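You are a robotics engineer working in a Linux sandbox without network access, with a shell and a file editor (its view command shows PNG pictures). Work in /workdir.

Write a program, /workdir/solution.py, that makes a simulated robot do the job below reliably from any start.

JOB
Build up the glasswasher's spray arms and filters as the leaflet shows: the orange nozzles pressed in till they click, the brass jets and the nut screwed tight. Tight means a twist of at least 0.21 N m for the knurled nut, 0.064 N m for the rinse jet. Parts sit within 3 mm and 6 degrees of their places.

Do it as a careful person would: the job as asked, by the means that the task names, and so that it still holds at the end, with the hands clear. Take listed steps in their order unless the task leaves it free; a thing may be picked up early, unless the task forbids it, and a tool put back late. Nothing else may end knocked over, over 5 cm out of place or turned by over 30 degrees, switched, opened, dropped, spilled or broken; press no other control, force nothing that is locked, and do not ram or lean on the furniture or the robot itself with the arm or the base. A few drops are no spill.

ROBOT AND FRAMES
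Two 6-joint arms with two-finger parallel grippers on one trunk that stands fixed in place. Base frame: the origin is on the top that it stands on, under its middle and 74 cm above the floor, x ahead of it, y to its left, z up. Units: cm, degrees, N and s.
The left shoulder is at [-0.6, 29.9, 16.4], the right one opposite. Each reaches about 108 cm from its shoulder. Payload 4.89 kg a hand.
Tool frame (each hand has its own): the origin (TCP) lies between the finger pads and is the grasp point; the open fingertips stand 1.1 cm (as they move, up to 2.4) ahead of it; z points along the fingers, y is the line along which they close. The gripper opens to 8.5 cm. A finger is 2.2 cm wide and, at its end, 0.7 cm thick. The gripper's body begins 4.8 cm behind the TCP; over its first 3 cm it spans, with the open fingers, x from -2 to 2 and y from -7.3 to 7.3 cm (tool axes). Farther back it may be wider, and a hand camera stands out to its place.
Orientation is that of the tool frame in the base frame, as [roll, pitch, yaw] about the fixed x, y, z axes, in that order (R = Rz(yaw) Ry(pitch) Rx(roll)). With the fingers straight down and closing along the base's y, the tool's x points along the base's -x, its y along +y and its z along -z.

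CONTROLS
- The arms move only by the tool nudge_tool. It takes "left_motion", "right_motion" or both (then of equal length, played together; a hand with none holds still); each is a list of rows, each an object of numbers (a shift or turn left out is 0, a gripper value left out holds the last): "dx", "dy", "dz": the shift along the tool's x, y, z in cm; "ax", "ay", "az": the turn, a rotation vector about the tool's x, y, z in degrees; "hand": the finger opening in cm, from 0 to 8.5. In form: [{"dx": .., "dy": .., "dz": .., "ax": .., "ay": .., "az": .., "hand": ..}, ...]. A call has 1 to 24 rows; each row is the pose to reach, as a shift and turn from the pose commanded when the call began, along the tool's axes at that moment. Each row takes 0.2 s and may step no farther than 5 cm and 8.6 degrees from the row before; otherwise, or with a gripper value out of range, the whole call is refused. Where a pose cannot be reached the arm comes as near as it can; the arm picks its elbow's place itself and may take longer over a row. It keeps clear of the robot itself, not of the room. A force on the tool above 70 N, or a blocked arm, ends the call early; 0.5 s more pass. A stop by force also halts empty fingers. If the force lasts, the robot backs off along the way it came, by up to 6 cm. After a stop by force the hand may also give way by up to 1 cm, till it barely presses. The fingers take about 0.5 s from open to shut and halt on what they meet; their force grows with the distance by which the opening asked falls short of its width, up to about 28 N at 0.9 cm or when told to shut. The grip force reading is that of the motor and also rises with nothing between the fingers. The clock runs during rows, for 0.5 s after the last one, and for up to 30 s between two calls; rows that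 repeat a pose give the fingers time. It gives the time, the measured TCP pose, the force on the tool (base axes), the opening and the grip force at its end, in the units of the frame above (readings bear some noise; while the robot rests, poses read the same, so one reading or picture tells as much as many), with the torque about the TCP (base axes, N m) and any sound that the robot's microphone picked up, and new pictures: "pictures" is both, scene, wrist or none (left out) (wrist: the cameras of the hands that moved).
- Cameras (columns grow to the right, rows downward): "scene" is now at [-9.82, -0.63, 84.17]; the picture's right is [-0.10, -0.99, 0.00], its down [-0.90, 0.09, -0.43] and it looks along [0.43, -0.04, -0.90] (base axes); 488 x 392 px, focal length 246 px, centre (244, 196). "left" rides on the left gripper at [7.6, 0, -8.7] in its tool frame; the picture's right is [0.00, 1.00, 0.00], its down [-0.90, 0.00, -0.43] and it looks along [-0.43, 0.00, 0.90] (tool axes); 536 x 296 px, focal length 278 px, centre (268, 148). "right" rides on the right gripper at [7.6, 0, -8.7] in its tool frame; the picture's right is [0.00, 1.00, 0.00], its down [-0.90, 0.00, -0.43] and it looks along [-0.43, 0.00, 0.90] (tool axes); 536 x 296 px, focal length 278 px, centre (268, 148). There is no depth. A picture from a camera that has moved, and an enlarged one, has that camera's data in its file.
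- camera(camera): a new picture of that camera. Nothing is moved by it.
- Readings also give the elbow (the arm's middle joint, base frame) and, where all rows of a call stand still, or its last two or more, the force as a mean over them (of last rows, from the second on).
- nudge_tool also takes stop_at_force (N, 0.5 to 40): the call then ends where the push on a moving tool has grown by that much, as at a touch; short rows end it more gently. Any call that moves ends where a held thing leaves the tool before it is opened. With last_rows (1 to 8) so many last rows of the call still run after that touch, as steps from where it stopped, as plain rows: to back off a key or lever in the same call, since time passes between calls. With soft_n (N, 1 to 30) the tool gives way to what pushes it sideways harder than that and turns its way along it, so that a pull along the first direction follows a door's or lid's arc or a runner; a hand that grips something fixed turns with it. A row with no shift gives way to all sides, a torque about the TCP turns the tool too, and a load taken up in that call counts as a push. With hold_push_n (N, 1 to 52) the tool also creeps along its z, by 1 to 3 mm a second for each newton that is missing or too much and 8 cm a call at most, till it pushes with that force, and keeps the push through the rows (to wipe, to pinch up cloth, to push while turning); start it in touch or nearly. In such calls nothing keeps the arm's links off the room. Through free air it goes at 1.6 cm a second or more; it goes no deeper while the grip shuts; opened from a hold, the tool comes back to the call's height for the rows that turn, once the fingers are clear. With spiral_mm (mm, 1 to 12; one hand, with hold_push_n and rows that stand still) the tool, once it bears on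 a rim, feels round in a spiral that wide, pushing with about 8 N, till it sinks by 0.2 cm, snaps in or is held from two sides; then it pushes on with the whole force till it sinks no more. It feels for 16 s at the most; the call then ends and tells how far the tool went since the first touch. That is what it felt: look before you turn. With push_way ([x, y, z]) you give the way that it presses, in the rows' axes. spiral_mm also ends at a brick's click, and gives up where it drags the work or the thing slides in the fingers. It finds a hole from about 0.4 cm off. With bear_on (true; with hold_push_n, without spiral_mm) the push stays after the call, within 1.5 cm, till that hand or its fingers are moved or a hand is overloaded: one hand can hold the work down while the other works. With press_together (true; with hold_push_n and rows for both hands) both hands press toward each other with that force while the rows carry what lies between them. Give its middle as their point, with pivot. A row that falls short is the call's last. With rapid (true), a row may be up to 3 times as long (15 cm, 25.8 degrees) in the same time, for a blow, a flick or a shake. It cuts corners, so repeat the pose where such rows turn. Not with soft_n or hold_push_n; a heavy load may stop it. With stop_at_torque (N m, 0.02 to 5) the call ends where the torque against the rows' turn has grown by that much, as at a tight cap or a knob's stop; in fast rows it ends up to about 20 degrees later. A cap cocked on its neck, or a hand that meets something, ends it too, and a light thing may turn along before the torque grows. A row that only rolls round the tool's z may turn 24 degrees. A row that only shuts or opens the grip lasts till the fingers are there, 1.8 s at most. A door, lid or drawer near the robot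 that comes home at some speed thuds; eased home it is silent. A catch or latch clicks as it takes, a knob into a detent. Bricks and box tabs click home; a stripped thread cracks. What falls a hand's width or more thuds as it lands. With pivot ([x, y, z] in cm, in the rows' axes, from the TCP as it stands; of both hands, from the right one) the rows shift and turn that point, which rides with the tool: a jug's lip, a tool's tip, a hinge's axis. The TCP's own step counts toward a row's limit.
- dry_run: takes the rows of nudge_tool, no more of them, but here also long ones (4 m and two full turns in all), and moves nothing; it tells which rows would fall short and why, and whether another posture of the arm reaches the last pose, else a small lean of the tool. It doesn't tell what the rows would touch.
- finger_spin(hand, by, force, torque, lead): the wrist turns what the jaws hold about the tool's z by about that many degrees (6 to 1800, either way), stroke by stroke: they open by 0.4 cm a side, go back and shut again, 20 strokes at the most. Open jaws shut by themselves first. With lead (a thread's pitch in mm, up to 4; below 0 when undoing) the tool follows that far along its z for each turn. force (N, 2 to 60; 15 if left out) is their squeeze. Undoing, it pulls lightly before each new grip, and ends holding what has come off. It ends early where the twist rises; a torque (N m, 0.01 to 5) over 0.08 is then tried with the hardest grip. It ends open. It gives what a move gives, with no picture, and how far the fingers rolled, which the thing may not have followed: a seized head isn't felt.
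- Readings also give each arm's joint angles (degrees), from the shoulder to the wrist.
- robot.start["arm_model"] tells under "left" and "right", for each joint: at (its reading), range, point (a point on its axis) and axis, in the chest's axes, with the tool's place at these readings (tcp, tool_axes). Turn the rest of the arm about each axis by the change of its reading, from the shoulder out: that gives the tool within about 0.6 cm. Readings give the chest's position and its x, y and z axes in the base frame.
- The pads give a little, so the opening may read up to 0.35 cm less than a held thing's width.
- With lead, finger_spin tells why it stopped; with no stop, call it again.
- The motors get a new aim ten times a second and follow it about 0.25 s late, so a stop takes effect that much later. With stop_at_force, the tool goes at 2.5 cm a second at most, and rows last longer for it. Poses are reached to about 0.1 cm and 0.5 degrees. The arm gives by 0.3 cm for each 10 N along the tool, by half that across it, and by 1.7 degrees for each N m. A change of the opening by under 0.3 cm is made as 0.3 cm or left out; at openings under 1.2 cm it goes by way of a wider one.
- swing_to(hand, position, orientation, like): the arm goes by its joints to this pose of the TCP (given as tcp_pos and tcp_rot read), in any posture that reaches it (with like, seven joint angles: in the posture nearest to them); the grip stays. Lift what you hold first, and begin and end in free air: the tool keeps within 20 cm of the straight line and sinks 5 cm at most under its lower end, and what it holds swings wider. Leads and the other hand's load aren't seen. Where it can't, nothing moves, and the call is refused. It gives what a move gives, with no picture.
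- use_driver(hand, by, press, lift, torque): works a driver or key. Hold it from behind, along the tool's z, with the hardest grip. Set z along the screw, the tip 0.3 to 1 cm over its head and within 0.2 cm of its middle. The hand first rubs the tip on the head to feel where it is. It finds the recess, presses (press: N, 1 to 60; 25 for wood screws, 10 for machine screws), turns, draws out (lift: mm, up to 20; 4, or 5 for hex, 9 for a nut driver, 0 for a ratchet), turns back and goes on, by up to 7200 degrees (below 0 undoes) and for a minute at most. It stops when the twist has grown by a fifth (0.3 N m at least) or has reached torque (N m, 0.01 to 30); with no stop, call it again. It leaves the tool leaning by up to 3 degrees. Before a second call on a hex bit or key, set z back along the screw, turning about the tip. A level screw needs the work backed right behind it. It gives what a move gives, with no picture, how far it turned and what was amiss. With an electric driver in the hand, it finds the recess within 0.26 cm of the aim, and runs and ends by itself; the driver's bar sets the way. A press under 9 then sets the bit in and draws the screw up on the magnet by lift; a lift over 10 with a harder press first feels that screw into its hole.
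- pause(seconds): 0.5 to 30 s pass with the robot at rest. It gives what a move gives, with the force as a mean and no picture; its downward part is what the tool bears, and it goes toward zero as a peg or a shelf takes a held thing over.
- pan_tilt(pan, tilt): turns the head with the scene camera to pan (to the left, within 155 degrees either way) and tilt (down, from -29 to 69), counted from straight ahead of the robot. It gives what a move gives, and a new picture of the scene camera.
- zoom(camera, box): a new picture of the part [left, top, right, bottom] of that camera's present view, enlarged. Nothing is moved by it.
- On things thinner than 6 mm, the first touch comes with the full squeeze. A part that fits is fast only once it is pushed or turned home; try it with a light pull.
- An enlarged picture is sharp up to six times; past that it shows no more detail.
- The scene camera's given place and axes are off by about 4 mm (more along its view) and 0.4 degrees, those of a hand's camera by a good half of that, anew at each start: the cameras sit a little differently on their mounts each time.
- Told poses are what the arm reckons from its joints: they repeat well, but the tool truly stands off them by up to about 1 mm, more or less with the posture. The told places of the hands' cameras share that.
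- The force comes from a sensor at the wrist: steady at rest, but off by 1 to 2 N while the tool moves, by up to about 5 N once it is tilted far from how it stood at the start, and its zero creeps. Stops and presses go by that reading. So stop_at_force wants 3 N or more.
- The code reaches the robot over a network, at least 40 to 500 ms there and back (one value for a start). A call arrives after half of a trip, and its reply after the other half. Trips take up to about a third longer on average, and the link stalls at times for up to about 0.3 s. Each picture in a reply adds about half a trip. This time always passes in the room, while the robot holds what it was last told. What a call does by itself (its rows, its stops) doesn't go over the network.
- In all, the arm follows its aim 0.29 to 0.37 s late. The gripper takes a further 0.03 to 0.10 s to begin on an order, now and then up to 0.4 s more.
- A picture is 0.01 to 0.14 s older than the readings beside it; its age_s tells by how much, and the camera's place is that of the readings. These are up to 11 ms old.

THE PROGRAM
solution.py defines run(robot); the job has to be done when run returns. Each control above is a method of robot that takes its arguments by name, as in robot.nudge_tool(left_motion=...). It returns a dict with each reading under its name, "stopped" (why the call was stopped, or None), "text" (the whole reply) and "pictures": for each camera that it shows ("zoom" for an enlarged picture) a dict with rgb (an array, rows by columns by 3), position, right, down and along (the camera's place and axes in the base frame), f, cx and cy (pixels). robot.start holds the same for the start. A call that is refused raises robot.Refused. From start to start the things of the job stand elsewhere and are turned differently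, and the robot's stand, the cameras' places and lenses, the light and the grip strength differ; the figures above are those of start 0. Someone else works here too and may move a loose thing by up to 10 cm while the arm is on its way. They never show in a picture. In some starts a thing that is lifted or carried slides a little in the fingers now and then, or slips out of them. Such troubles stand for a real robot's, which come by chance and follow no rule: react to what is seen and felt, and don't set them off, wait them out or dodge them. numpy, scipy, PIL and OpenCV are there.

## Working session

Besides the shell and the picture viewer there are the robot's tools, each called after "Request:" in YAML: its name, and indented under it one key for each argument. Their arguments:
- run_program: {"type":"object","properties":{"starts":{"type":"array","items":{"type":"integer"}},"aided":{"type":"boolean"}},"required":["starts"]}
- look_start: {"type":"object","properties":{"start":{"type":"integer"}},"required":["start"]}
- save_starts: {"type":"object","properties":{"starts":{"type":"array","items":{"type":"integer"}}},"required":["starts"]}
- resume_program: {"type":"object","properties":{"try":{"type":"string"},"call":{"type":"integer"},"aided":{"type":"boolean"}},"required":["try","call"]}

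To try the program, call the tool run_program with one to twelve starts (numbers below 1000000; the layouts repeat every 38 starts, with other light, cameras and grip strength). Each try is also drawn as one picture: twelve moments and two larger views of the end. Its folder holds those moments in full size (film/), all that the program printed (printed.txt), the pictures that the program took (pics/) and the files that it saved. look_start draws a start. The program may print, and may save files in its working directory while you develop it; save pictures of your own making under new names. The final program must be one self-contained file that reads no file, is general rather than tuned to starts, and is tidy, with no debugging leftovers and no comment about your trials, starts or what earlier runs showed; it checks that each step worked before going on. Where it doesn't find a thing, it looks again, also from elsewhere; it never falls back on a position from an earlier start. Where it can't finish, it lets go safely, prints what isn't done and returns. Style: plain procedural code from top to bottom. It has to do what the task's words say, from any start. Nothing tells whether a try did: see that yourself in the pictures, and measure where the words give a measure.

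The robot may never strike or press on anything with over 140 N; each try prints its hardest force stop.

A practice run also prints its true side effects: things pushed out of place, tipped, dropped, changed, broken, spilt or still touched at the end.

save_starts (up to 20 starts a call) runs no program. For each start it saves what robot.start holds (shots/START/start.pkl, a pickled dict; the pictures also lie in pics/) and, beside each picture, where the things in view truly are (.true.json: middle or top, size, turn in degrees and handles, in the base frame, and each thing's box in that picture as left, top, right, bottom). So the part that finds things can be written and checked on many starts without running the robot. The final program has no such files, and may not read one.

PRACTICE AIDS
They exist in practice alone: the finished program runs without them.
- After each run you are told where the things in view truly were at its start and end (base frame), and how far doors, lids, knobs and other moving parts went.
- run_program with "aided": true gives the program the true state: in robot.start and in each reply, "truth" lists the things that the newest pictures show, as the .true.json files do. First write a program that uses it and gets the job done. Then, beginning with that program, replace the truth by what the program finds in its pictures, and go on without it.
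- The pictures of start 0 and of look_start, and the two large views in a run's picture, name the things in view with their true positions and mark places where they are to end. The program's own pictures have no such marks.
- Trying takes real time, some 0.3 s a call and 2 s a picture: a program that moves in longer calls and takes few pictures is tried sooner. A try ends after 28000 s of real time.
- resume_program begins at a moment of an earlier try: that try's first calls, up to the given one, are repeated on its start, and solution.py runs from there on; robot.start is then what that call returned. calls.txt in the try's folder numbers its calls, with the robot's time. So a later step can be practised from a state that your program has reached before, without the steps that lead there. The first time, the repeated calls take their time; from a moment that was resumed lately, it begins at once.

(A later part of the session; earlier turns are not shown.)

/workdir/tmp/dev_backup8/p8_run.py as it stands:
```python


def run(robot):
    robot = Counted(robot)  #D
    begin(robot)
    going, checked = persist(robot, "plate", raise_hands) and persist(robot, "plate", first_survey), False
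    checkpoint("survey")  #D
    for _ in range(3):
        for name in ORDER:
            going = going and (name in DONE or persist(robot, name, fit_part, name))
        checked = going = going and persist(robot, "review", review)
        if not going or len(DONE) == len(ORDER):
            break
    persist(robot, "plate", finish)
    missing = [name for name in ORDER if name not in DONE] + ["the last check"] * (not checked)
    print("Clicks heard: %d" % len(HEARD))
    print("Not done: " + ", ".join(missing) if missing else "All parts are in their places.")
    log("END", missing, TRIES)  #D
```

```bash
cd /workdir; cat dev/p6_plan.py dev/p8_run.py
```

```text
# ---------------------------------------------------------------- choosing grips

# kind -> half width, the heights between which it is gripped, and how low fingers may reach at its place
GRIPS = {"overflow pipe": (1.2, 0.2, 8.8, 5.0), "filter cup": (2.4, 0.3, 3.8, 2.0),
         "fine sieve": (0.65, 0.8, 4.05, 3.05), "bearing ring": (2.1, 0, 1.0, 0.2), "wash arm": (1.5, 0, 2.4, 0.2),
         "wash nozzle": (0.8, 0, 1.22, 0.25), "spacer sleeve": (1.645, 0, 2.2, 0.4), "rinse arm": (1.2, 0, 2.0, 0.2),
         "thrust washer": (1.4, 0, 1.0, 0.2), "knurled nut": (1.56, 0.63, 1.82, 0.6),
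         "rinse jet": (0.87, 0, 1.28, 0.25)}

# name -> what takes it, its pose there, and how far over that it meets the rim and is free to move sideways
SEATS = {"overflow pipe": ("plate", shift(*PIPE_SEAT, PLATE_TOP - 1.6), 1.6, 1.6),
         "filter cup": ("plate", shift(*CUP_SEAT, PLATE_TOP - 1.6), 1.6, 1.6),
         "fine sieve": ("filter cup", shift(z=0.4), 3.4, 3.4)}
for part, height, spin in (("bearing ring", HUB_TOP, 0), ("wash arm", 6.4, 90), ("spacer sleeve", 8.8, 0),
                           ("rinse arm", 11.0, 0), ("thrust washer", SQUARE_TOP, 0), ("knurled nut", 14.0, 0)):
    rim = SQUARE_TOP if height < SQUARE_TOP else THREAD_TOP
    SEATS[part] = "plate", shift(z=height) @ turn("z", spin), rim - height, THREAD_TOP - height
for part, arm, depth in (("wash nozzle", "wash arm", 0.9), ("rinse jet", "rinse arm", 0.5)):
    for number, hole in enumerate(sorted(SHAPES[arm]["holes"], key=abs), 1):
        SEATS["%s %d" % (part, number)] = arm, shift(hole, 0, SHAPES[arm]["thick"]), depth, depth

# kind -> how far over its place it comes to bear before it is pressed or screwed home
PROUD = {"wash nozzle": 0.3, "knurled nut": 0.75, "rinse jet": 0.34}

# kind -> the twist to which it is screwed in, and the twist that it then has to withstand, in N m
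THREADS = {"knurled nut": (0.3, 0.25), "rinse jet": (0.1, 0.085)}
PITCH = 0.125


def seat_of(name):
    return WORLD[SEATS[name][0]]["pose"] @ SEATS[name][1]


def room_to_roll(pose):
    """Whether a hand can stand upright over a place and roll there without meeting the robot itself."""
    tools = [pose @ downward(yaw) @ shift(z=-fingertip(4.0)) for yaw in range(0, 360, 30)]
    return any(sum(clearance(hand, tool, hand_balls(4.0), packed(ROOM)) > 0 for tool in tools) > 9 for hand in SIDE)


def grips(kind, tilt):
    """Places on a part for the middle of the fingertips' edge at one tilt of the tool, and how poor each is."""
    _, low, high, _ = GRIPS[kind]
    x, z = np.meshgrid(np.arange(-15, 16) / 10, np.arange(low - 1.5, high + 1.5, 0.05))
    edges = np.c_[x.ravel(), np.zeros(x.size), z.ravel()]
    wall = (np.linspace((0, 0, low), (0, 0, high), 40)[:, None] - edges) @ downward(0, tilt)[:3, :3]
    touch = ramp(np.abs(wall[..., 0]), 1.1, 0.7) * ramp(wall[..., 2], 0, -0.3) * ramp(wall[..., 2], -3.2, -2.9)
    span = touch.mean(0) * (high - low)
    centre = (wall * touch[..., None]).sum(0) / (touch.sum(0)[:, None] + 1e-6)
    poor = (3 * ramp(span, min(high - low, 2.2), 0) + 0.4 * np.abs(centre[:, 0]) + 0.1 * np.abs(centre[:, 2] + 1)
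            + 0.03 * np.abs(edges[:, 2] - (low + high) / 2))
    return edges[span > 0.3], poor[span > 0.3]


def lowest_corner(pose, edges, tilt, half_width):
    """How low the fingertips reach for each of these grips on a part at a pose."""
    rises = np.abs((pose @ downward(0, tilt))[2, :2])
    return carry(pose, edges)[:, 2] - rises @ (1.1, half_width + 1.0)


def ways_to_hold(name, lean):
    """Grips across a part that suit both where it lies and the lean at which it is to be set down.

    The lean is None for its place. Each way has a cost, the part's pose as gripped, the tool's pose on it,
    the width between the fingers and the part's pose as it is to rest.
    """
    kind, pose = WORLD[name]["kind"], WORLD[name]["pose"]
    half_width, _, _, lowest = GRIPS[kind]
    round_ = "tubes" in SHAPES[kind]
    if round_:
        pose = pose @ turn("z", heading(-pose[2, :2]))
    bottom = place_of(WORLD[name])[2] - carry(resting(kind, 0, lean_of(pose)), middle_of(kind))[2]
    steepest = 65 if lean is not None else 0 if kind in THREADS and room_to_roll(seat_of(name)) else 30
    for tilt in range(-170, 181, 10):
        last_slant = abs(abs(tilt) - (lean or 0))
        if last_slant > steepest:
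            continue
        edges, poor = grips(kind, tilt)
        rest = np.eye(4) if lean is None else resting(kind, 0, np.copysign(lean, tilt))
        suits = lowest_corner(rest, edges, tilt, half_width) > (lowest if lean is None else 0.2) - 0.01
        if lean is None and kind in THREADS and tilt == 0:
            suits &= edges[:, 0] == 0
        for spin in range(0, 360, 15 if round_ else 180):
            spun = pose @ turn("z", spin)
            way = spun @ downward(0, tilt)
            slant = 180 - lean_of(way)
            if slant > 65:
                continue
            heights = lowest_corner(spun, edges, tilt, half_width) - bottom
            fitting = [np.where(suits & (heights > rise), poor, np.inf) for rise in (0.19, 0.6, 1.1, 1.5)]
            cost = (slant / 50) ** 2 + (last_slant / (25 if lean is None else 50)) ** 2 + abs(way[2, 1])
            for best in {costs.argmin() for costs in fitting if costs.min() < np.inf}:
                grip = shift(*edges[best]) @ downward(0, tilt) @ shift(z=-fingertip(2 * half_width))
                yield dict(cost=cost + poor[best], pose=spun, grip=grip, width=2 * half_width, rest=rest)


def ways_to_shift(name):
    """Grips on any two opposite sides of a turned part, good enough to move it into the open as it lies."""
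    pose, middle = WORLD[name]["pose"], place_of(WORLD[name])
    points = carry(pose, [(outer * np.cos(a), outer * np.sin(a), z) for a in np.arange(24) * np.pi / 12
                          for outer, _, low, high in SHAPES[PARTS[name]]["tubes"] for z in np.linspace(low, high, 15)])
    foot, pack = np.r_[middle[:2], points[:, 2].min()], packed(neighbours(name, middle) + ROOM[:1])
    for choice in itertools.product(range(0, 360, 15), (0, -15, 15, -30, 30, -42, 42, -52, 52, -62, 62, -72, 72),
                                    (0, -0.45, 0.45, -0.85, 0.85), (1, 0.55, 0.25, -0.1, -0.5)):
        yaw, tilt, aside, depth = choice + RANDOM.uniform(-1, 1, 4) * (4, 5, 0.2, 0.2) * (TRIES.get(name, 0) > 1)
        edge = shift(*middle) @ downward(heading(pose[:3, 2]) + yaw, tilt) @ shift(aside, 0, depth)
        x, y, z = carry(inverse(edge), points).T
        passed, pinched = y[(np.abs(x) < 1.4) & (z < 0.2)], y[(np.abs(x) < 0.95) & (z < -0.15)]
        clear = edge[2, 3] - 1.1 * abs(edge[2, 0]) > foot[2] + 0.2
        if clear and len(pinched) > 30 and np.ptp(passed) < min(7.2, np.ptp(pinched) + 0.2):
            width, oblique = np.ptp(passed), abs(np.sin(2 * np.arcsin(np.clip(pose[:3, 2] @ edge[:3, 1], -1, 1))))
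            bulge = np.ptp(y[(np.abs(x) < 0.95) & (z < 0.2)]) - np.ptp(pinched)  # past the tips, so it may pop out
            cost = 2 * oblique + 4 * width + 50 * bulge + abs(tilt) / 15 + 2 * abs(aside) + 2 * (1 - depth)
            tool = edge @ shift(0, passed.min() + width / 2, -fingertip(width))
            if least_gap(moved_balls(tool, hand_balls(width + 0.6)), pack) > 0:
                yield dict(cost=cost, pose=pose, grip=inverse(pose) @ tool, width=width, rest=shift(*-foot) @ pose)


def ways_by_the_hub(name):
    """Grips along an arm, on the ends of its hub, to move it away from what it lies against."""
    shape = SHAPES[PARTS[name]]
    width = 2 * shape["solids"][1][1][0]
    for yaw, aside in itertools.product((90, 270), (0, -0.4, 0.4)):
        grip = shift(z=shape["thick"] + 0.12) @ downward(yaw) @ shift(aside, 0, -fingertip(width))
        yield dict(cost=2 * abs(aside), pose=WORLD[name]["pose"], grip=grip, width=width, rest=np.eye(4))


def ways_to_roll(name):
    """Grips on the hub of an arm that lies on its side, to tip it so far that it falls the right way up."""
    pose, shape, middle = WORLD[name]["pose"], SHAPES[PARTS[name]], shift(*middle_of(PARTS[name]))
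    roll = np.copysign(45, pose[2, 1])
    rest = shift(z=(shape["radius"] + shape["high"] / 2) * np.sqrt(0.5)) @ turn("x", roll) @ inverse(middle)
    for yaw in (0, 180):
        grip = middle @ turn("x", -2 * roll) @ downward(yaw) @ shift(z=-0.1 - fingertip(shape["high"]))
        yield dict(cost=0, pose=pose, grip=grip, width=shape["high"], rest=rest)


def way_out(name):
    """The shift that draws a part out from under the wash arm; zero if it doesn't lie there."""
    arm = seat_of("wash arm")
    x, y, z = carry(inverse(arm), place_of(WORLD[name]))
    under = "wash arm" in SEATED and abs(x) < 13 and abs(y) < 3.2 and z < 0
    return arm[:3, :3] @ (0, np.copysign(3.2, y) - y, 0.3) * under


def drawn_back(ways):
    """The same grips, for a part that is drawn sideways toward the slanting hand before it is raised."""
    for way in ways:
        yield dict(way, out=(way["pose"] @ way["grip"])[:3, 2] * (-6, -6, -1.2))


def awkwardness(hand, tool, width, spare, offsets, pack):
    """How cramped the hand is as it opens, shuts, backs off and shifts by offsets; infinite where it can't."""
    opened, shut = hand_balls(width + spare), hand_balls(width)
    checks = [(tool, opened), (tool, shut)] + [(tool @ shift(z=-back), opened) for back in (5, 2.5, 1)]
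    checks += [(shift(*offset) @ tool, shut) for offset in offsets]
    bumps = sum(length(off[:3, 3]) < 0.35 and off[2, 2] > 0.99 and abs(off[1, 1]) > 0.98
                for off in (inverse(tool) @ pose for pose in BUMPED))
    if bumps > 1 or any(clearance(hand, pose, balls, pack) < 0.03 for pose, balls in checks):
        return np.inf
    q = joints_for(hand, tool)
    to_limits = np.minimum(q - JOINT_LOW, JOINT_HIGH - q)
    balls = moved_balls(tool, opened)
    strays = np.array([(x * far, y * far, 0) for far in (0.3, 0.8) for x, y in ((1, 0), (0, 1), (-1, 0), (0, -1))])
    gaps = distances((balls[:, :3] + strays[:, None]).reshape(-1, 3), pack).reshape(len(strays), -1) - balls[:, 3]
    to_trunk = least_gap(balls, packed(upper_arm(hand, q) + upper_arm(OTHER[hand], PARKED[OTHER[hand]])))
    return ((gaps.min(1) < 0) @ np.repeat((1.2, 0.3), 4) + abs(q[5]) / 300 + 2 * ramp(to_limits, 15, 0).sum()
            + 6 * ramp(to_trunk, 6, 0) + 3 * bumps)


def free_spots(name):
    """Level places with room round them to set a part down, as (cost, point), the best first."""
    kind, pack = WORLD[name]["kind"], obstacles("left", without=[name])
    size = {"overflow pipe": 5.0, "wash arm": 12.0, "rinse arm": 12.0}.get(kind, SHAPES[kind]["radius"] + 0.8)
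    around = np.array([(np.cos(a), np.sin(a), 0) for a in np.arange(12) * np.pi / 6])
    if "holes" in SHAPES[kind]:
        footprint = np.array([(x, y, 0) for x in np.linspace(-size, size, 13) for y in (-2.2, 0, 2.2)])
    else:
        footprint = np.concatenate([around * far for far in np.linspace(0, size, 4)])
    surroundings = np.concatenate([around * far for far in (3.0, 4.0, 5.5)])
    spots, hands = [], [hand for hand in SIDE if from_base(hand, WORLD["plate"]["pose"][:3, 3]) < 80]
    for x, y in itertools.product(np.arange(18.0, 45, 1.5), np.arange(-43, 41, 1.5) + WORLD["board"]["pose"][1, 3]):
        spot = np.array([x, y, floor_at((x, y, 0))])
        if any(27 < from_base(hand, spot) < 88 for hand in hands):
            gaps = distances(np.r_[footprint, surroundings] + spot + (0, 0, 0.5), pack)
            if spot[2] < PLATE_TOP and np.abs(gaps[:len(footprint)] - 0.5).max() < 0.1:
                cost = 0.15 * (gaps < 0.4).sum() + length(spot - place_of(WORLD[name])) / 40 + abs(x - 30) / 30
                spots.append((cost + unrest(name), spot))
    chosen = []
    for cost, spot in sorted(spots, key=lambda pair: pair[0]):
        if len(chosen) < 20 and all(length(spot - other) > 4 + len(chosen) / 4 for _, other in chosen):
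            chosen.append((cost, spot))
    return chosen


def best_release(hand, name, way, spots, packs):
    """The least awkward pose for a held part on one of these spots, or with none at its place, as (cost, pose)."""
    kind = WORLD[name]["kind"]
    spins = range(0, 360, 15 if "tubes" in SHAPES[kind] else 180)
    if spots is None:
        free = SEATS[name][3]
        rises = [(0, 0, height) for height in (free / 2, free, free + 3)]
        goals = [(0, seat_of(name) @ turn("z", spin)) for spin in spins]
    else:
        rises = [(0, 0, 3)]
        goals = [(cost, shift(*spot) @ turn("z", spin) @ way["rest"]) for cost, spot in spots for spin in spins]
    best = (np.inf, None)
    for cost, pose in goals:
        if cost < best[0]:
            cost += awkwardness(hand, pose @ way["grip"], way["width"], 0.5, rises, packs[hand]) + unrest(name)
        for degrees in (-12, 12) if spots is None and kind == "wash nozzle" and cost < best[0] else ():
            turned = pose @ turn("z", degrees) @ way["grip"]
            cost += 5 * (clearance(hand, turned, hand_balls(way["width"]), packs[hand]) < 0.03)
        if cost < best[0] and abs(lean_of(pose) - 90) < 35:
            next_grip = shift(*carry(pose, middle_of(kind))) @ downward(heading(-pose[:3, 2]), 30) @ shift(z=-2.5)
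            cost += min(awkwardness(either, next_grip, 2 * GRIPS[kind][0], 1.2, (), packs[either]) for either in SIDE)
        if cost < best[0]:
            best = cost, pose
    return best


def best_move(name, ways, spots, packs):
    """The cheapest of these ways, completed by the hand, the fingers' spare opening and the part's goal; or None."""
    best, releases, sideways = dict(cost=np.inf), {}, way_out(name)
    for way, hand in itertools.product(sorted(ways, key=lambda one: one["cost"]), SIDE):
        out = way.get("out", sideways)
        offsets = [out + (0, 0, 3)] + [out] * int(out.any())
        for spare, penalty in ((1.2, 0), (0.6, 1)):
            cost = way["cost"] + penalty + unrest(name)
            if cost < best["cost"]:
                cost += awkwardness(hand, way["pose"] @ way["grip"], way["width"], spare, offsets, packs[hand])
            if cost < best["cost"]:
                key = hand, way["grip"].round(2).tobytes()
                if key not in releases:
                    releases[key] = best_release(hand, name, way, spots, packs)
                if cost + releases[key][0] < best["cost"]:
                    best = dict(way, cost=cost + releases[key][0], hand=hand, spare=spare, out=out,
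                                goal=releases[key][1], final=spots is None)
    return best if "hand" in best else None


def plan_stroke(name):
    """The hand, and its poses 7 degrees apart, for a slanted stroke that screws a part in."""
    kind, options = PARTS[name], []
    half_width, _, _, lowest = GRIPS[kind]
    packs = {hand: obstacles(hand, without=[name]) for hand in SIDE}
    for tilt in range(-30, 31, 10):
        edges, poor = grips(kind, tilt)
        edge = edges[np.where(lowest_corner(np.eye(4), edges, tilt, half_width) > lowest, poor, np.inf).argmin()]
        grip = shift(*edge) @ downward(0, tilt) @ shift(z=-fingertip(2 * half_width))
        tools = [seat_of(name) @ turn("z", -7 * step) @ grip for step in range(65)]
        for hand in SIDE:
            costs = np.array([awkwardness(hand, tool, 2 * half_width, 1.0, (), packs[hand]) for tool in tools])
            for first, count in itertools.product(range(52), (5, 7, 10, 13)):
                cost = costs[first:first + count].max() + 40 / count + abs(tilt) / 20 + unrest(name)
                options.append((cost, hand, tools[first:first + count]))
    cost, hand, tools = min(options, key=lambda option: option[0])
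    log("stroke", hand, len(tools), rd(cost), rd(180 - lean_of(tools[0])))  #D
    if cost == np.inf:
        raise Setback("there is no room to turn the %s" % kind)
    return hand, tools


def plan_move(name, to_place):
    """How to take a part to its place, or else a step nearer: upright, on its side or just into the open."""
    kind, lean = PARTS[name], lean_of(WORLD[name]["pose"])
    choices = [ways_to_hold(name, None)] * to_place + [ways_to_hold(name, 0)]
    if kind in ARMS:
        choices.append(ways_to_roll(name) if abs(lean - 90) < 20 else ways_by_the_hub(name))
    else:
        choices += [ways_to_hold(name, 90 if kind in FLAT_RINGS else 115)] * int(lean > 125)
        choices += [ways_to_shift(name), drawn_back(ways_to_shift(name))]
    spots = free_spots(name)
    for margin in (3.0, 1.5, 0.3):
        packs = {hand: obstacles(hand, without=[name], margin=margin) for hand in SIDE}
        for step, ways in enumerate(choices):
            choices[step] = ways = list(ways)
            move = best_move(name, ways, None if to_place and step == 0 else spots, packs)
            if move:
                return move
    return None


def run(robot):
    robot = Counted(robot)  #D
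    begin(robot)
    surveyed, checked = persist(robot, "plate", raise_hands) and persist(robot, "plate", first_survey), False
    checkpoint("survey")  #D
    for _ in range(3 if surveyed else 0):
        for number, name in enumerate(ORDER):
            due = all(earlier in DONE or PARTS[earlier] == PARTS[name] for earlier in ORDER[:number])
            if due and name not in DONE and not persist(robot, name, fit_part, name):
                persist(robot, "plate", free_hands)
        checked = len(DONE) == len(ORDER) and persist(robot, "review", review)
        if not checked or len(DONE) == len(ORDER):
            break
    persist(robot, "plate", finish)
    missing = [name for name in ORDER if name not in DONE] + ["the last check"] * (not checked)
    print("Clicks heard: %d" % len(HEARD))
    print("Not done: " + ", ".join(missing) if missing else "All parts are in their places.")
    log("END", missing, TRIES)  #D
```

```bash
cd /workdir; sed -n 1,360p dev/p7_job.py
```

```text
# ---------------------------------------------------------------- looking closely

def reseat():
    for name in SEATS:
        if name in SEATED:
            WORLD[name] = dict(kind=PARTS[name], pose=seat_of(name) @ SEATED[name])


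def over_its_place(name, pose, within):
    return SEATS[name][0] in ("plate", *SEATED) and length((pose - seat_of(name))[:2, 3]) < within


def views_of_plate(robot, hand):
    """Pictures of the plate from all round, or from as many sides as the hand can get to."""
    point, balls, pack = carry(WORLD["plate"]["pose"], (0, 0, 7)), hand_balls(8.5), obstacles(hand)
    usual, others = ([tool for tool in (looking_at(point, yaw + 10 * unrest("plate"), tilt, 26) for yaw, tilt in ways)
                      if clearance(hand, tool, balls, pack) > 1]
                     for ways in (((-150, 0), (-90, 10), (-30, -25), (0, 15), (30, 0), (90, -10), (150, 0)),
                                  itertools.product(range(0, 360, 15), (-65, -50, -35, -20, 0, 20))))
    while len(usual) < 5 and others:
        others.sort(key=lambda tool: min((length(tool - one).sum() for one in usual), default=0))
        usual.append(others.pop())
    for tool in usual:
        travel(robot, hand, tool)
        yield close_up(robot, hand, point, 12)


def calibrate_hand(views):
    """Find how a hand's camera sits on its mount, from its pictures of the plate; gives the plate's pose."""
    plate = dict(kind="plate", pose=fit(views, "plate", WORLD["plate"]["pose"], [0.6, 0.6, 0, 0, 0, 1], 1.5)[0])
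    calibrate(views, [(plate, [0.5, 0.5, 0.03, 0.03, 0.03, 1])])
    log("calibrated", views[0]["camera"], len(views), rd(to_twist(LENS[views[0]["camera"]])), rd(to_twist(plate["pose"])), rd([fit([v], "plate", plate["pose"], [0.1, 0.1, 0, 0, 0, 0.1], 0)[1] for v in views]))  #D
    if fit(views, "plate", plate["pose"], [0.1, 0.1, 0, 0, 0, 0.1], 0)[1] < 0.4:
        raise Setback("the pictures of the plate don't agree")
    return plate["pose"]


def first_survey(robot):
    """Find the board, the leaflet and the plate, correct all three cameras on the plate, and find the parts."""
    LENS.clear()
    stray = RANDOM.uniform(-12, 12) if "plate" in TRIES else 0.0
    find_board(rescaled(glance(robot, robot.start["head pan, tilt"][0] + 4 * stray, 60), 6))
    log("rough board", rd(to_twist(WORLD["board"]["pose"])))  #D
    for hand in SIDE:  # the farther the table is used on its side, the farther back an arm waits
        PARKED[hand][0] = np.clip(np.max(-SIDE[hand] * search_area()[1]) - 18, 40, 90)
    view = overview(robot, stray)
    SURVEYS[:] = [view]
    find_board(view)
    log("board", rd(to_twist(WORLD["board"]["pose"])), view["rgb"].shape)  #D
    find_leaflet(view)
    find_plate(view)
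    poses = [calibrate_hand(views) for views in (list(views_of_plate(robot, hand)) for hand in SIDE) if len(views) > 2]
    if not poses:
        raise Setback("there is no room to look at the plate")
    if length(poses[0][:3, 3] - poses[-1][:3, 3]) > 0.5:
        raise Setback("the two hands don't agree on where the plate is")
    WORLD["plate"]["pose"] = poses[0] @ from_twist(to_twist(inverse(poses[0]) @ poses[-1]) / 2)
    calibrate([view], [(WORLD["plate"], [0.01] * 6), (WORLD["board"], [1, 1, 0.03, 0.03, 0.03, 1])])
    find_leaflet(view)
    assign(view, list(PARTS))
    log("survey", {n: rd(place_of(WORLD[n]), 1) + [rd(lean_of(WORLD[n]["pose"]), 0), rd(WORLD[n].get("match", 0))] if n in WORLD else None for n in PARTS})  #D


def survey_again(robot):
    """Find the plate and the loose parts anew, but for one just measured; hidden ones are taken to have stayed."""
    view = overview(robot)
    SURVEYS[1:] = [view]
    pose, match = best_fit([view], "plate", WORLD["plate"]["pose"], [0.4, 0.4, 0, 0, 0, 1], 1.0, solids_of(SEATED))
    log("survey plate", rd(to_twist(inverse(WORLD["plate"]["pose"]) @ pose)), rd(match))  #D
    if match < 0.5:
        find_plate(view)
    elif length(pose[:3, 3] - WORLD["plate"]["pose"][:3, 3]) > 0.3:
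        WORLD["plate"]["pose"] = pose
    reseat()
    loose = [name for name in PARTS if name not in SEATED and not WORLD.get(name, {}).pop("measured", False)]
    before = [WORLD[name] for name in loose if name in WORLD]
    before = [thing for thing in before if credit(view, thing["kind"], place_of(thing)[None])[0]]
    view["expected"] = KDTree(np.vstack([changes(view, SURVEYS[0]), *map(place_of, before)])[:, :2])
    if loose:
        assign(view, loose)
    for thing in before:
        missing = [name for name in loose if name not in WORLD and PARTS[name] == thing["kind"]]
        if missing and all(length(place_of(thing) - place_of(WORLD[name])) > 1.3 for name in PARTS if name in WORLD):
            WORLD[missing[0]] = thing
    log("survey", {n: rd(place_of(WORLD[n]), 1) + [rd(WORLD[n].get("match", 0))] if n in WORLD else None for n in loose})  #D


def search(robot, name):
    """Take a known part of the same kind, or else look for it in odd poses, and then with the hands' cameras."""
    for other in PARTS:
        if PARTS[other] == PARTS[name] and other in WORLD and other not in SEATED:
            WORLD[name] = WORLD.pop(other)
            return
    REFUTED.clear()
    for pose in hunches(SURVEYS[-1], name)[:6]:
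        WORLD[name] = dict(kind=PARTS[name], pose=pose)
        log("hunch")  #D
        if confirmed(robot, name):
            return
    across = np.arange(*search_area()[1], 15) + 6
    points = np.array([(x, y, floor_at((x, y, 0))) for x in range(-2, 59, 14) for y in across], float)
    for point in sorted(points, key=lambda one: length(one - WORLD["plate"]["pose"][:3, 3])):
        try:
            views = list(look_round(robot, point, 11, 27))
        except Setback:
            continue
        for view in views:
            assign(view, [name], (point, 11))
            if name in WORLD and confirmed(robot, name):
                return
    raise Setback("the %s is nowhere to be seen" % PARTS[name])


def confirmed(robot, name):
    """Whether a close look finds a part where it is taken to be; if not, that place is forgotten."""
    try:
        locate(robot, name)
    except Setback:
        del WORLD[name]
    return name in WORLD


def locate(robot, name, hand=None):
    """Measure a loose part from two sides, if possible with this hand."""
    kind, point = PARTS[name], place_of(WORLD[name])
    views = list(look_round(robot, point, size_of(kind) + 1.2, 18 + size_of(kind) / 2, name, hand))
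    if not views:
        raise Setback("there is no room to look at the %s" % kind)
    pose, match = measure(views, name)
    if not over_its_place(name, pose, 0.5):
        match *= elbow_room(kind, pose, [other for other in (*SEATED, *ARMS) if other in WORLD and other != name])
    log("located", name, rd(carry(pose, middle_of(kind))), rd(lean_of(pose)), rd(match))  #D
    if match < 0.7: keep("loc_%04d" % READ["clock"], dict(views=views, name=name, world=WORLD, lens=LENS))  #D
    WORLD[name]["measured"] = match > 0.7
    if match < (0.55 if kind in HUES else 0.65):
        REFUTED.append((kind, point))
        raise Setback("the %s is not where it was" % kind)
    WORLD[name]["pose"] = pose
    for other in set(PARTS) & set(WORLD) - {name, *SEATED}:
        if PARTS[other] == kind and length(place_of(WORLD[other]) - place_of(WORLD[name])) < 1.1:
            del WORLD[other]


def look_again(robot, hand, name):
    """A part's pose as the hand sees it from where it is, unless something stands before it."""
    thing = WORLD[name]
    kind, pose, point = thing["kind"], thing["pose"], place_of(thing)
    thing["measured"] = False
    view, blockers = close_up(robot, hand, point, size_of(kind) + 0.8), neighbours(name, point)
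    if len(seen_edges(view, kind, pose, blockers)[0]) < 0.45 * len(seen_edges(view, kind, pose)[0]):
        log("again hidden")  #D
        return pose
    spread = on_the_level(pose, 0.2, 1.0 if "holes" in SHAPES[kind] else 3.0)
    pose, match = best_fit([view], kind, pose, spread + np.r_[[0.02] * 3, 0.3, 0.3, 0], 0.5, blockers)
    log("again", rd(to_twist(inverse(thing["pose"]) @ pose)), rd(match))  #D
    if match < 0.5:
        raise Setback("the %s has moved" % kind)
    return pose


def check_hold(robot, hand):
    """Measure how the held part sits in the fingers; tells whether it was plainly seen."""
    name, in_hand = HELD[hand]
    kind, pose = PARTS[name], tool_now(hand) @ in_hand
    view = close_up(robot, hand, carry(pose, middle_of(kind)), min(size_of(kind), 6.0) + 0.8)
    for slack in (1, 2.5):
        spread = [0.3 * slack, 0.12, 0.2 * slack, 1, 5 * slack, 0.5 * ("holes" in SHAPES[kind])]
        seen, match = best_fit([view], kind, pose, spread, 0.7 * slack)
        log("hold", rd(to_twist(inverse(pose) @ seen)), rd(match))  #D
        if match > 0.55:
            HELD[hand] = name, inverse(tool_now(hand)) @ seen
            return True
    return False


def refit(views, name, point, spread, reach):
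    """Fit the plate, or a part on it, anew."""
    thing, blockers = WORLD[name], neighbours(name, point, 16)
    for hand, (held, in_hand) in HELD.items():
        blockers += placed(SHAPES[PARTS[held]]["solids"], tool_now(hand) @ in_hand)
    pose, match = best_fit(views, thing["kind"], thing["pose"], spread, reach, blockers)
    log("refit", name, rd(carry(pose @ inverse(thing["pose"]), point) - point, 3), rd(to_twist(inverse(thing["pose"]) @ pose)[3:]), rd(match))  #D
    if match < 0.45:
        raise Setback("the %s is not where it was" % thing["kind"])
    thing["pose"] = pose
    if "holes" in SHAPES[thing["kind"]]:
        SEATED[name] = turn("z", heading((inverse(seat_of(name)) @ pose)[:3, 0]))


def check_seat(robot, hand, name):
    """Measure the thing that takes a part: first as a whole, then close round the part's place."""
    carrier, _, rim, _ = SEATS[name]
    mouth = (0, 0, rim + SHAPES[PARTS[name]]["low"])
    point = carry(seat_of(name), mouth)
    view = close_up(robot, hand, point, 12)
    refit([view], "plate", point, [0.4, 0.4, 0, 0, 0, 0.5], 1.0)
    reseat()
    loose = carrier != "plate"
    if loose:
        refit([view], carrier, point, [0.15, 0.15, 0.05, 0.5, 0.5, 1.5], 0.6)
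    point = carry(seat_of(name), mouth)
    view = close_up(robot, hand, point, 3.2)
    refit([view], carrier, point, [0.15, 0.15, 0.02 * loose, 0.1 * loose, 0.1 * loose, 0.1], 0.35)


def seen_in_place(robot, hand, name):
    """Whether the hand's camera shows a part where it is taken to sit."""
    kind, pose, point = PARTS[name], WORLD[name]["pose"], place_of(WORLD[name])
    view = close_up(robot, hand, point, min(size_of(kind), 6.0) + 1.0)
    spread = [0.15, 0.15, 0.05, 1, 1, 1.0 * ("holes" in SHAPES[kind])]
    seen, match = best_fit([view], kind, pose, spread, 0.4, neighbours(name, point))
    off = to_twist(inverse(pose) @ seen)
    log("in place?", name, rd(off), rd(match))  #D
    return match > 0.5 and length(off[:3]) < 0.4 and length(off[3:]) < 5


# ---------------------------------------------------------------- picking up and setting down

def close_on(robot, hand, tool, kind):
    """Feel the last bit of the way to a grip, and shut the fingers."""
    slide(robot, hand, tool @ shift(z=-2.5), 1.5)
    if feel_toward(robot, hand, tool, 5, 0.25) or length((tool_now(hand) - tool)[:3, 3]) > 0.35:
        log("  short by", rd(to_twist(inverse(tool) @ tool_now(hand))), READ[hand + "_wrist_force"])  #D
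        BUMPED.append(tool)
        raise Setback("the fingers did not get round the %s" % kind)
    set_fingers(robot, hand, 0)
    log("  shut", opening_now(hand))  #D
    if not grips_something(hand):
        BUMPED.append(tool)
        raise Setback("the fingers missed the %s" % kind)


def lift_clear(robot, hand):
    """Raise the held part straight up, off the spindle or out of a recess if it is there."""
    name, in_hand = HELD[hand]
    pose, rise = tool_now(hand) @ in_hand, 3.0
    if over_its_place(name, pose, 2.5):
        rise = max(rise, SEATS[name][3] + 2 - (pose - seat_of(name))[2, 3])
    if feel_toward(robot, hand, shift(z=rise) @ AIM[hand], 18, 0.45):
        let_go(robot, hand)
        raise Setback("the %s is held fast" % PARTS[name])


def pick_up(robot, name, move):
    hand = move["hand"]
    log("PLAN", name, hand, "final" if move["final"] else rd(move["goal"][:3, 3]), "lean", rd(lean_of(move["goal"]), 0), "slant", rd(180 - lean_of(move["pose"] @ move["grip"]), 0), rd(180 - lean_of(move["goal"] @ move["grip"]), 0), "spare", move["spare"], "cost", rd(move["cost"]), "width", rd(move["width"]))  #D
    set_fingers(robot, hand, move["width"] + move["spare"])
    travel(robot, hand, move["pose"] @ move["grip"] @ shift(z=-5))
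    WORLD[name]["pose"] = look_again(robot, hand, name) @ inverse(WORLD[name]["pose"]) @ move["pose"]
    close_on(robot, hand, WORLD[name]["pose"] @ move["grip"], PARTS[name])
    HELD[hand] = name, inverse(move["grip"])
    if move["out"].any():
        feel_toward(robot, hand, shift(*move["out"]) @ AIM[hand], 10, 0.2)
    lift_clear(robot, hand)


def let_go(robot, hand):
    name, in_hand = HELD.pop(hand)
    WORLD[name]["pose"] = tool_now(hand) @ in_hand
    set_fingers(robot, hand, opening_now(hand) + 0.7)
    slide(robot, hand, AIM[hand] @ shift(z=-5), 0.5)


def set_down(robot, hand, goal):
    travel(robot, hand, shift(z=3) @ goal @ inverse(HELD[hand][1]))
    planned = goal @ inverse(HELD[hand][1])
    if lean_of(goal) < 1:
        check_hold(robot, hand)
    tool = goal @ inverse(HELD[hand][1])
    if angle(tool[:3, 2], planned[:3, 2]) > 12:
        tool = planned
    slide(robot, hand, shift(z=2.5) @ tool, 0.8)
    if not feel_toward(robot, hand, shift(z=0.5) @ tool, 4, 0.2):
        feel_toward(robot, hand, shift(z=-0.5) @ tool, 3, 0.06)
    log("set down", rd(tool_now(hand)[2, 3] - tool[2, 3]))  #D
    let_go(robot, hand)


def make_room(robot, name):
    """Move the nearest loose part that can be gripped away from one that can't."""
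    point = place_of(WORLD[name])
    gaps = {other: distances(point[None], packed(solids_of([other])))[0]
            for other in PARTS if other in WORLD and other != name and other not in SEATED}
    for other in sorted(gaps, key=lambda one: gaps[one] + 2 * unrest(name)):
        if gaps[other] < 9:
            locate(robot, other)
            move = plan_move(other, False)
            if move:
                pick_up(robot, other, move)
                return set_down(robot, move["hand"], move["goal"])
    raise Setback("there is no room to grip the %s" % PARTS[name])


# ---------------------------------------------------------------- putting a part in its place

def beside(hand, name, tool):
    """A free pose near one over a part's place, from which the camera sees that place past the fingers."""
    balls, pack = carried_balls(hand, opening_now(hand)), obstacles(hand)
    level = turn("z", heading(tool[:3, 1]) - 90)
    offsets = [(2.5, y, 2.5) for y in (4.5, -4.5)] * ("holes" in SHAPES[PARTS[name]])
    offsets = offsets or [(size_of(PARTS[name]) / 2 + 0.5, y, z) for z in (2.5, 4, 6) for y in (0, 2, -2)]
    options = [shift(*carry(level, offset)) @ tool for offset in offsets]
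    return max(options, key=lambda pose: min(1.0, clearance(hand, pose, balls, pack)) + unrest(name) / 4)


def touch_down(robot, hand, name, tool, force):
    """Lower a held part till the push has grown by a force; gives how far it then is over its place."""
    rim = SEATS[name][2]
    for low, step in ((rim + 0.3, 0.2), (rim - 0.6, 0.06), (0.3, 0.25), (-0.8, 0.06)):
        drop = AIM[hand][2, 3] - tool[2, 3] - low
        if drop > 0.15 and feel_toward(robot, hand, shift(z=-drop) @ AIM[hand], force, step):
            break
    log("  at", rd(tool_now(hand)[:3, 3] - tool[:3, 3], 3), READ[hand + "_wrist_force"])  #D
    return tool_now(hand)[2, 3] - tool[2, 3]


def drop_in(robot, hand, name, tool):
    """Lower a loosely fitting part into its place, feeling round where it sticks; tells whether it got there."""
    height, felt_round = np.inf, False
    for _ in range(8):
        before, height = height, touch_down(robot, hand, name, tool, 6)
        if height < 0.25:
            return height > -0.6
        if before - height < 0.1:
            if felt_round:
                break
            felt_round = True
            send(robot, hand, [AIM[hand]] * 2, hold_push_n=8, spiral_mm=3, push_way=(-AIM[hand][2, :3]).tolist())
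    return False


def work_in(robot, hand, name, tool):
    """Work a nozzle into its hole with small turns, and only then press it hard; tells whether it went in."""
    start, in_hand, snaps, rest = AIM[hand], HELD[hand][1], len(HEARD), READ[hand + "_wrist_force"][2]
    inside = 0.6 - 0.035 * abs(SEATS[name][1][0, 3])  # the arm rocks, the more the farther out it is pressed
    trail = []  #D
    for depth in np.arange(0.3, 2.6, 0.15):
        turns = [in_hand @ turn("z", degrees) @ inverse(in_hand) for degrees in (6, 12, 6, 0, -6, -12, -6, 0, 0, 0)]
        send(robot, hand, [shift(z=-depth) @ start @ one for one in turns])
        height, push = tool_now(hand)[2, 3] - tool[2, 3], READ[hand + "_wrist_force"][2] - rest
        trail.append("%.2f:%.0f" % (height, push))  #D
        if len(HEARD) > snaps or push > (24 if height < inside else 7):
            break
    log("  worked", *trail, "snap" * (len(HEARD) > snaps))  #D
    slide(robot, hand, shift(z=0.1) @ tool_now(hand))
    return len(HEARD) > snaps or -0.3 < height < inside


def start_thread(robot, hand, name, tool):
    """Set a screwed part on its thread, if need be with a turn back and forth; a light pull tells whether it took."""
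    in_hand = HELD[hand][1]
    for wiggle in ((), (0, 6, 12, 18, 12, 6, 0, -6, -12, -18, -18)):
        height = touch_down(robot, hand, name, tool, 3)
        if height > PROUD[PARTS[name]] + 0.25:
            break
        if wiggle:
            send(robot, hand, [shift(z=-0.13) @ AIM[hand] @ in_hand @ turn("z", a) @ inverse(in_hand) for a in wiggle])
            log("  wiggled", rd(tool_now(hand)[2, 3] - tool[2, 3]), READ[hand + "_wrist_force"])  #D
```

```bash
cd /workdir; sed -n 361,700p dev/p7_job.py
```

```text
        stopped = feel_toward(robot, hand, shift(z=0.6) @ AIM[hand], 4, 0.06)
        log("  thread taken", stopped, len(wiggle), rd(tool_now(hand)[2, 3] - tool[2, 3] - height), READ[hand + "_wrist_force"])  #D
        if stopped and tool_now(hand)[2, 3] - tool[2, 3] < height + 0.25:
            return True
    return False


def insert(robot, hand, goal):
    """Bring the held part into its place; a nozzle is pressed in and a thread is started before it is let go."""
    name, snaps = HELD[hand][0], len(HEARD)
    kind, free, spin = PARTS[name], SEATS[name][3], inverse(seat_of(name)) @ goal
    put_in = start_thread if kind in THREADS else work_in if kind in PROUD else drop_in
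    for attempt in range(6):
        travel(robot, hand, beside(hand, name, shift(z=free) @ seat_of(name) @ spin @ inverse(HELD[hand][1])))
        if not check_hold(robot, hand):
            raise Setback("the %s is askew in the fingers" % kind)
        check_seat(robot, hand, name)
        aside = carry(turn("z", 137 * attempt), (0.04 * min(attempt, 3), 0, 0))
        tool = shift(*aside) @ seat_of(name) @ spin @ inverse(HELD[hand][1])
        if clearance(hand, shift(z=0.3) @ tool, hand_balls(opening_now(hand)), obstacles(hand)) < -0.1:
            raise Setback("the %s has slid too far in the fingers" % kind)
        slide(robot, hand, shift(z=free + 2) @ tool, 1.5)
        slide(robot, hand, shift(z=free + 0.8) @ tool, 1.0)
        send(robot, hand, line(AIM[hand], shift(z=free + 0.3) @ tool, 0.2) + [shift(z=free + 0.3) @ tool])
        if kind in PROUD:
            line_up(robot, hand, AIM[hand], carry(HELD[hand][1], (0, 0, SHAPES[kind]["low"])))
        if put_in(robot, hand, name, tool):
            break
        lift_clear(robot, hand)
    else:
        raise Setback("the %s won't go in" % kind)
    SEATED[name] = shift(z=0 if kind == "wash nozzle" and len(HEARD) > snaps else PROUD.get(kind, 0))
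    let_go(robot, hand)
    reseat()
    if not seen_in_place(robot, hand, name):
        del SEATED[name]
        raise Setback("the %s is not seen in its place" % kind)


def press_till_snap(robot, hand):
    """Press down in small steps till a snap is heard or the push is firm; tells whether it snapped."""
    start, snaps, rest = AIM[hand], len(HEARD), READ[hand + "_wrist_force"][2]
    for depth in np.arange(0.3, 1.9, 0.15):
        send(robot, hand, [shift(z=-depth) @ start] * 2)
        if len(HEARD) > snaps or READ[hand + "_wrist_force"][2] - rest > 24:
            break
    log("  pressed", rd(depth), rd(tool_now(hand)[:3, 3] - start[:3, 3]), READ[hand + "_wrist_force"], len(HEARD) - snaps)  #D
    slide(robot, hand, shift(z=0.1) @ tool_now(hand))
    return len(HEARD) > snaps


# ---------------------------------------------------------------- making parts fast

def come_over(robot, name, tips, width, sweep_=0):
    """Bring the better placed hand over a point for its fingertips, with room to turn; gives the hand and its goal."""
    options = []
    for hand, yaw in itertools.product(SIDE, range(0, 360, 15 if "tubes" in SHAPES[PARTS[name]] else 180)):
        tool, pack = tips @ downward(yaw) @ shift(z=-fingertip(width)), obstacles(hand, without=[name])
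        cost = awkwardness(hand, tool, width, 1.6, (), pack) + unrest(name) + length((tool - AIM[hand])[:3, 3]) / 50
        if cost < np.inf:
            turned = [tool @ turn("z", a) for a in np.linspace(-sweep_, sweep_, 9)]
            cost += sum(clearance(hand, pose, hand_balls(width + 1.6), pack) < 0.03 for pose in turned)
            options.append((cost, hand, tool))
    if not options:
        raise Setback("there is no room over the %s" % PARTS[name])
    _, hand, tool = min(options, key=lambda option: option[0])
    set_fingers(robot, hand, width + 1.6)
    travel(robot, hand, tool @ shift(z=-5))
    return hand, tool


def press_home(robot, name):
    """Press on a nozzle with shut fingertips till it snaps in or is felt to be home."""
    hand, tool = come_over(robot, name, seat_of(name) @ shift(z=SHAPES[PARTS[name]]["high"]), 0)
    tool = shift(*(look_again(robot, hand, name) - WORLD[name]["pose"])[:2, 3]) @ tool
    set_fingers(robot, hand, 0)
    slide(robot, hand, shift(z=1.5) @ tool, 1.5)
    touched = feel_toward(robot, hand, shift(z=-0.6) @ tool, 4, 0.08)
    home = touched and (press_till_snap(robot, hand) or tool_now(hand)[2, 3] - tool[2, 3] < 0.15)
    log("  press home", touched, home, rd(tool_now(hand)[2, 3] - tool[2, 3]))  #D
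    slide(robot, hand, shift(z=5) @ tool, 1.0)
    if not home:
        raise Setback("a nozzle did not click in")
    SEATED[name] = shift()


def twist_held(robot, hand, twist):
    """Grip what lies between the fingers and turn it by degrees, up to a twist; gives the twist that it held."""
    start, width, rest = AIM[hand], opening_now(hand), READ[hand + "_wrist_torque"][2]
    set_fingers(robot, hand, 0)
    for degrees in np.arange(1.0, 24, 1.0):
        send(robot, hand, [start @ turn("z", degrees)] * 3)
        reached = READ[hand + "_wrist_torque"][2] - rest
        if reached >= twist:
            break
    log("  twist", degrees, rd(reached), "rest", rest)  #D
    set_fingers(robot, hand, width)
    return reached


def twist_about(hand, point):
    """The twist on a tool about the upright through a point."""
    lever = (tool_now(hand)[:3, 3] - point) / 100
    return READ[hand + "_wrist_torque"][2] + np.cross(lever, READ[hand + "_wrist_force"])[2]


def screw_by_strokes(robot, name):
    """Screw a started part in with a slanting hand, and check its depth and that it is tight."""
    kind, width = PARTS[name], 2 * GRIPS[PARTS[name]][0]
    hand, tools = plan_stroke(name)
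    set_fingers(robot, hand, width + 1.0)
    travel(robot, hand, tools[0] @ shift(z=-5))
    aside = shift(*(look_again(robot, hand, name) - WORLD[name]["pose"])[:2, 3])
    tools, axis = [aside @ tool for tool in tools], (aside @ seat_of(name))[:3, 3]
    close_on(robot, hand, tools[0], kind)
    advance = PITCH * 7 * (len(tools) - 1) / 360
    for _ in range(int(2 * PROUD[kind] / advance)):
        set_fingers(robot, hand, width - 0.4)
        if send(robot, hand, tools + tools[-1:] * 3)["stopped"]:
            break
        held = twist_about(hand, axis)
        log("  stroke", READ[hand + "_wrist_force"], READ[hand + "_wrist_torque"], READ[hand + "_gripper_force"], rd(to_twist(inverse(tools[-1]) @ tool_now(hand))))  #D
        set_fingers(robot, hand, width + 1.0)
        twist, height = held - twist_about(hand, axis), SEATED[name][2, 3]
        log("     twist", rd(twist, 3), rd(height), READ[hand + "_wrist_force"], READ[hand + "_wrist_torque"])  #D
        if twist >= THREADS[kind][1] and height < 0.5 * PROUD[kind]:
            print("%s: tight at %.2f N m" % (name, twist))
            SEATED[name] = shift()
            return slide(robot, hand, AIM[hand] @ shift(z=-5), 1.0)
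        SEATED[name] = shift(z=max(0, height - advance * (twist < THREADS[kind][1])))
        follow(robot, hand, tools[::-1])
    raise Setback("the %s did not come tight" % kind)


def screw_home(robot, name):
    """Screw a started part in till the twist rises, and check its depth and that it is tight."""
    if not room_to_roll(seat_of(name)):
        return screw_by_strokes(robot, name)
    kind, half_width, lowest = PARTS[name], GRIPS[PARTS[name]][0], GRIPS[PARTS[name]][3]
    hand, tool = come_over(robot, name, seat_of(name) @ shift(z=lowest), 2 * half_width, 100)
    tool = shift(*(look_again(robot, hand, name) - WORLD[name]["pose"])[:2, 3]) @ tool
    height = SEATED[name][2, 3]
    slide(robot, hand, shift(z=height + 2) @ tool, 1.5)
    if feel_toward(robot, hand, shift(z=height) @ tool, 5, 0.25):
        raise Setback("the fingers met something on the way to the %s" % kind)
    down = height == 0
    for _ in range(7):
        twist = twist_held(robot, hand, THREADS[kind][1]) if down else 0.0
        if twist >= THREADS[kind][1]:
            print("%s: tight at %.2f N m" % (name, twist))
            SEATED[name] = shift()
            return slide(robot, hand, AIM[hand] @ shift(z=-5), 1.0)
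        turns = np.clip(height / PITCH + 1, 1, 5)
        reply = note(robot.finger_spin(hand=hand, by=float(360 * turns), lead=10 * PITCH, torque=THREADS[kind][0]))
        resync(hand)
        height = AIM[hand][2, 3] - tool[2, 3]
        log("  spun", rd(AIM[hand][:3, 3] - tool[:3, 3]), rd(joints_now(hand)[5]), READ[hand + "_wrist_force"])  #D
        SEATED[name], down = shift(z=max(0, height)), reply["stopped"] and height < 0.6 * PROUD[kind]
        if height < 0:
            slide(robot, hand, shift(z=-height) @ AIM[hand])
    raise Setback("the %s did not come tight" % kind)


def straighten(robot, name):
    """Pinch an arm near its end, so that it turns within its play to where the leaflet shows it."""
    ends = [seat_of(name) @ shift(x, 0, 0.3) for x in (8.15, -8.15)]
    width = 2 * GRIPS[PARTS[name]][0]
    hand, tool = come_over(robot, name, max(ends, key=lambda end: (room_to_roll(end), -end[0, 3])), width)
    close_on(robot, hand, tool, PARTS[name])
    set_fingers(robot, hand, width + 1.6)
    slide(robot, hand, AIM[hand] @ shift(z=-5), 1.0)


# ---------------------------------------------------------------- the job

def height_in_place(name):
    """How far over its place a part sits, if it is in it; else None."""
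    off = inverse(seat_of(name)) @ WORLD[name]["pose"]
    turned = "holes" in SHAPES[PARTS[name]] and abs(off[1, 0]) > 0.1
    if length(off[:2, 3]) < 0.4 and lean_of(off) < 5 and off[2, 3] < PROUD.get(PARTS[name], 0) + 0.25 and not turned:
        return max(0.01, off[2, 3]) if PARTS[name] in PROUD else 0.0
    return None


def bring(robot, name):
    """Make one move that brings a part nearer to its place."""
    if name not in WORLD:
        search(robot, name)
    move = plan_move(name, True)
    locate(robot, name, move and move["hand"])
    if height_in_place(name) is not None:
        SEATED[name] = shift(z=height_in_place(name))
        return reseat()
    move = plan_move(name, True)
    if not move:
        return make_room(robot, name)
    pick_up(robot, name, move)
    (insert if move["final"] else set_down)(robot, move["hand"], move["goal"])


def fit_part(robot, name):
    for _ in range(6):
        if name not in SEATED:
            bring(robot, name)
    if name not in SEATED:
        raise Setback("the %s could not be brought to its place" % PARTS[name])
    if PARTS[name] in THREADS:
        screw_home(robot, name)
    elif SEATED[name][2, 3]:
        press_home(robot, name)
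    reseat()
    DONE.add(name)
    checkpoint(name)  #D


def free_hands(robot):
    """After a setback, set down what is still held and draw both hands back."""
    for hand in SIDE:
        if hand in HELD and not grips_something(hand):
            name, in_hand = HELD.pop(hand)
            WORLD[name]["pose"] = AIM[hand] @ in_hand
            if not over_its_place(name, WORLD[name]["pose"], 2):
                del WORLD[name]
        if hand in HELD:
            name, in_hand = HELD[hand]
            lift_clear(robot, hand)
            pose = WORLD[name]["pose"]
            foot = np.r_[pose[:2, 3], carry(pose, part_balls(PARTS[name])[:, :3])[:, 2].min()]
            rest = shift(*-foot) @ pose if "tubes" in SHAPES[PARTS[name]] else np.eye(4)
            way = dict(grip=inverse(in_hand), width=opening_now(hand), rest=rest)
            goal = best_release(hand, name, way, free_spots(name), {one: obstacles(one) for one in SIDE})[1]
            set_down(robot, hand, pose if goal is None else goal)
        elif AIM[hand][2, 3] < 25:
            if grips_something(hand):
                set_fingers(robot, hand, opening_now(hand) + 0.7)
            back = AIM[hand] @ shift(z=-4)
            feel_toward(robot, hand, back if joints_for(hand, back) is not None else shift(z=4) @ AIM[hand], 15, 0.45)


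def recover(robot, name):
    """Free the hands and find everything anew; a part last had near its place is first looked for there."""
    free_hands(robot)
    near = name in WORLD and name in PARTS and name not in SEATED and over_its_place(name, WORLD[name]["pose"], 2)
    survey_again(robot)
    if near:
        elsewhere = WORLD.get(name)
        for height in (PROUD.get(PARTS[name], 0), SEATS[name][2]):
            WORLD[name] = dict(kind=PARTS[name], pose=seat_of(name) @ shift(z=height))
            if confirmed(robot, name):
                return
        if elsewhere:
            WORLD[name] = elsewhere


def persist(robot, name, step, *arguments):
    """Do a step, putting things in order and trying afresh after each setback; tells whether it was done."""
    upset, deadline = False, READ["clock"] + 2400
    for _ in range(12):
        try:
            if upset:
                recover(robot, name) if "plate" in WORLD and name != "plate" else free_hands(robot)
                upset = False
            step(robot, *arguments)
            return True
        except (Setback, robot.Refused, LookupError, ValueError) as setback:
            print("%s: %s" % (name, setback))
            log("SETBACK", name, setback, "" if isinstance(setback, Setback) else __import__("traceback").format_exc())  #D
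            TRIES[name], upset = TRIES.get(name, 0) + 1, True
        if READ["clock"] > deadline:
            break
    return False


def arms_askew(robot):
    """Measure the plate and both arms anew; gives the arms that stand turned from their places."""
    point = carry(WORLD["plate"]["pose"], (0, 0, 8))
    views = list(look_round(robot, point, 14, 28))
    refit(views, "plate", point, [0.4, 0.4, 0, 0, 0, 0.5], 1.0)
    reseat()
    for arm in ARMS:
        refit(views, arm, point, [0.15, 0.15, 0.05, 0.5, 0.5, 1.5], 0.6)
    reseat()
    log("arms", [rd(heading(SEATED[arm][:3, 0])) for arm in ARMS])  #D
    return [arm for arm in ARMS if abs(heading(SEATED[arm][:3, 0])) > 1.0]


def review(robot):
    """Look over the finished work: set the arms straight, and note which parts are not seen in their places."""
    for _ in range(3):
        askew = arms_askew(robot)
        if not askew:
            break
        for arm in askew:
            straighten(robot, arm)
    screw_home(robot, "knurled nut")
    unseen = [name for name in PARTS if name not in COVERED]
    for view in look_round(robot, carry(WORLD["plate"]["pose"], (0, 0, 8)), 14, 28):
        unseen = [name for name in unseen if not seen_in_place(robot, view["camera"], name)]
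    for name in unseen:
        views = look_round(robot, place_of(WORLD[name]), 3, 22, name)
        if not any(seen_in_place(robot, view["camera"], name) for view in views):
            del SEATED[name]
            DONE.remove(name)


def begin(robot):
    note(robot.start)
    for hand in SIDE:
        FIRST[hand] = as_view(robot.start["pictures"][hand], hand)
        AIM[hand], ASKED[hand] = tool_now(hand), opening_now(hand)


def raise_hands(robot):
    for hand in SIDE:
        slide(robot, hand, shift(z=max(0, 45 - AIM[hand][2, 3])) @ AIM[hand])


def finish(robot):
    free_hands(robot)
    for hand in SIDE:
        park(robot, hand)


COVERED = ("bearing ring", "spacer sleeve", "thrust washer")
ORDER = (["overflow pipe", "filter cup", "fine sieve", "bearing ring", "wash arm"]
         + ["wash nozzle %d" % i for i in range(1, 7)] + ["spacer sleeve", "rinse arm", "thrust washer", "knurled nut"]
         + ["rinse jet %d" % i for i in range(1, 5)])
```

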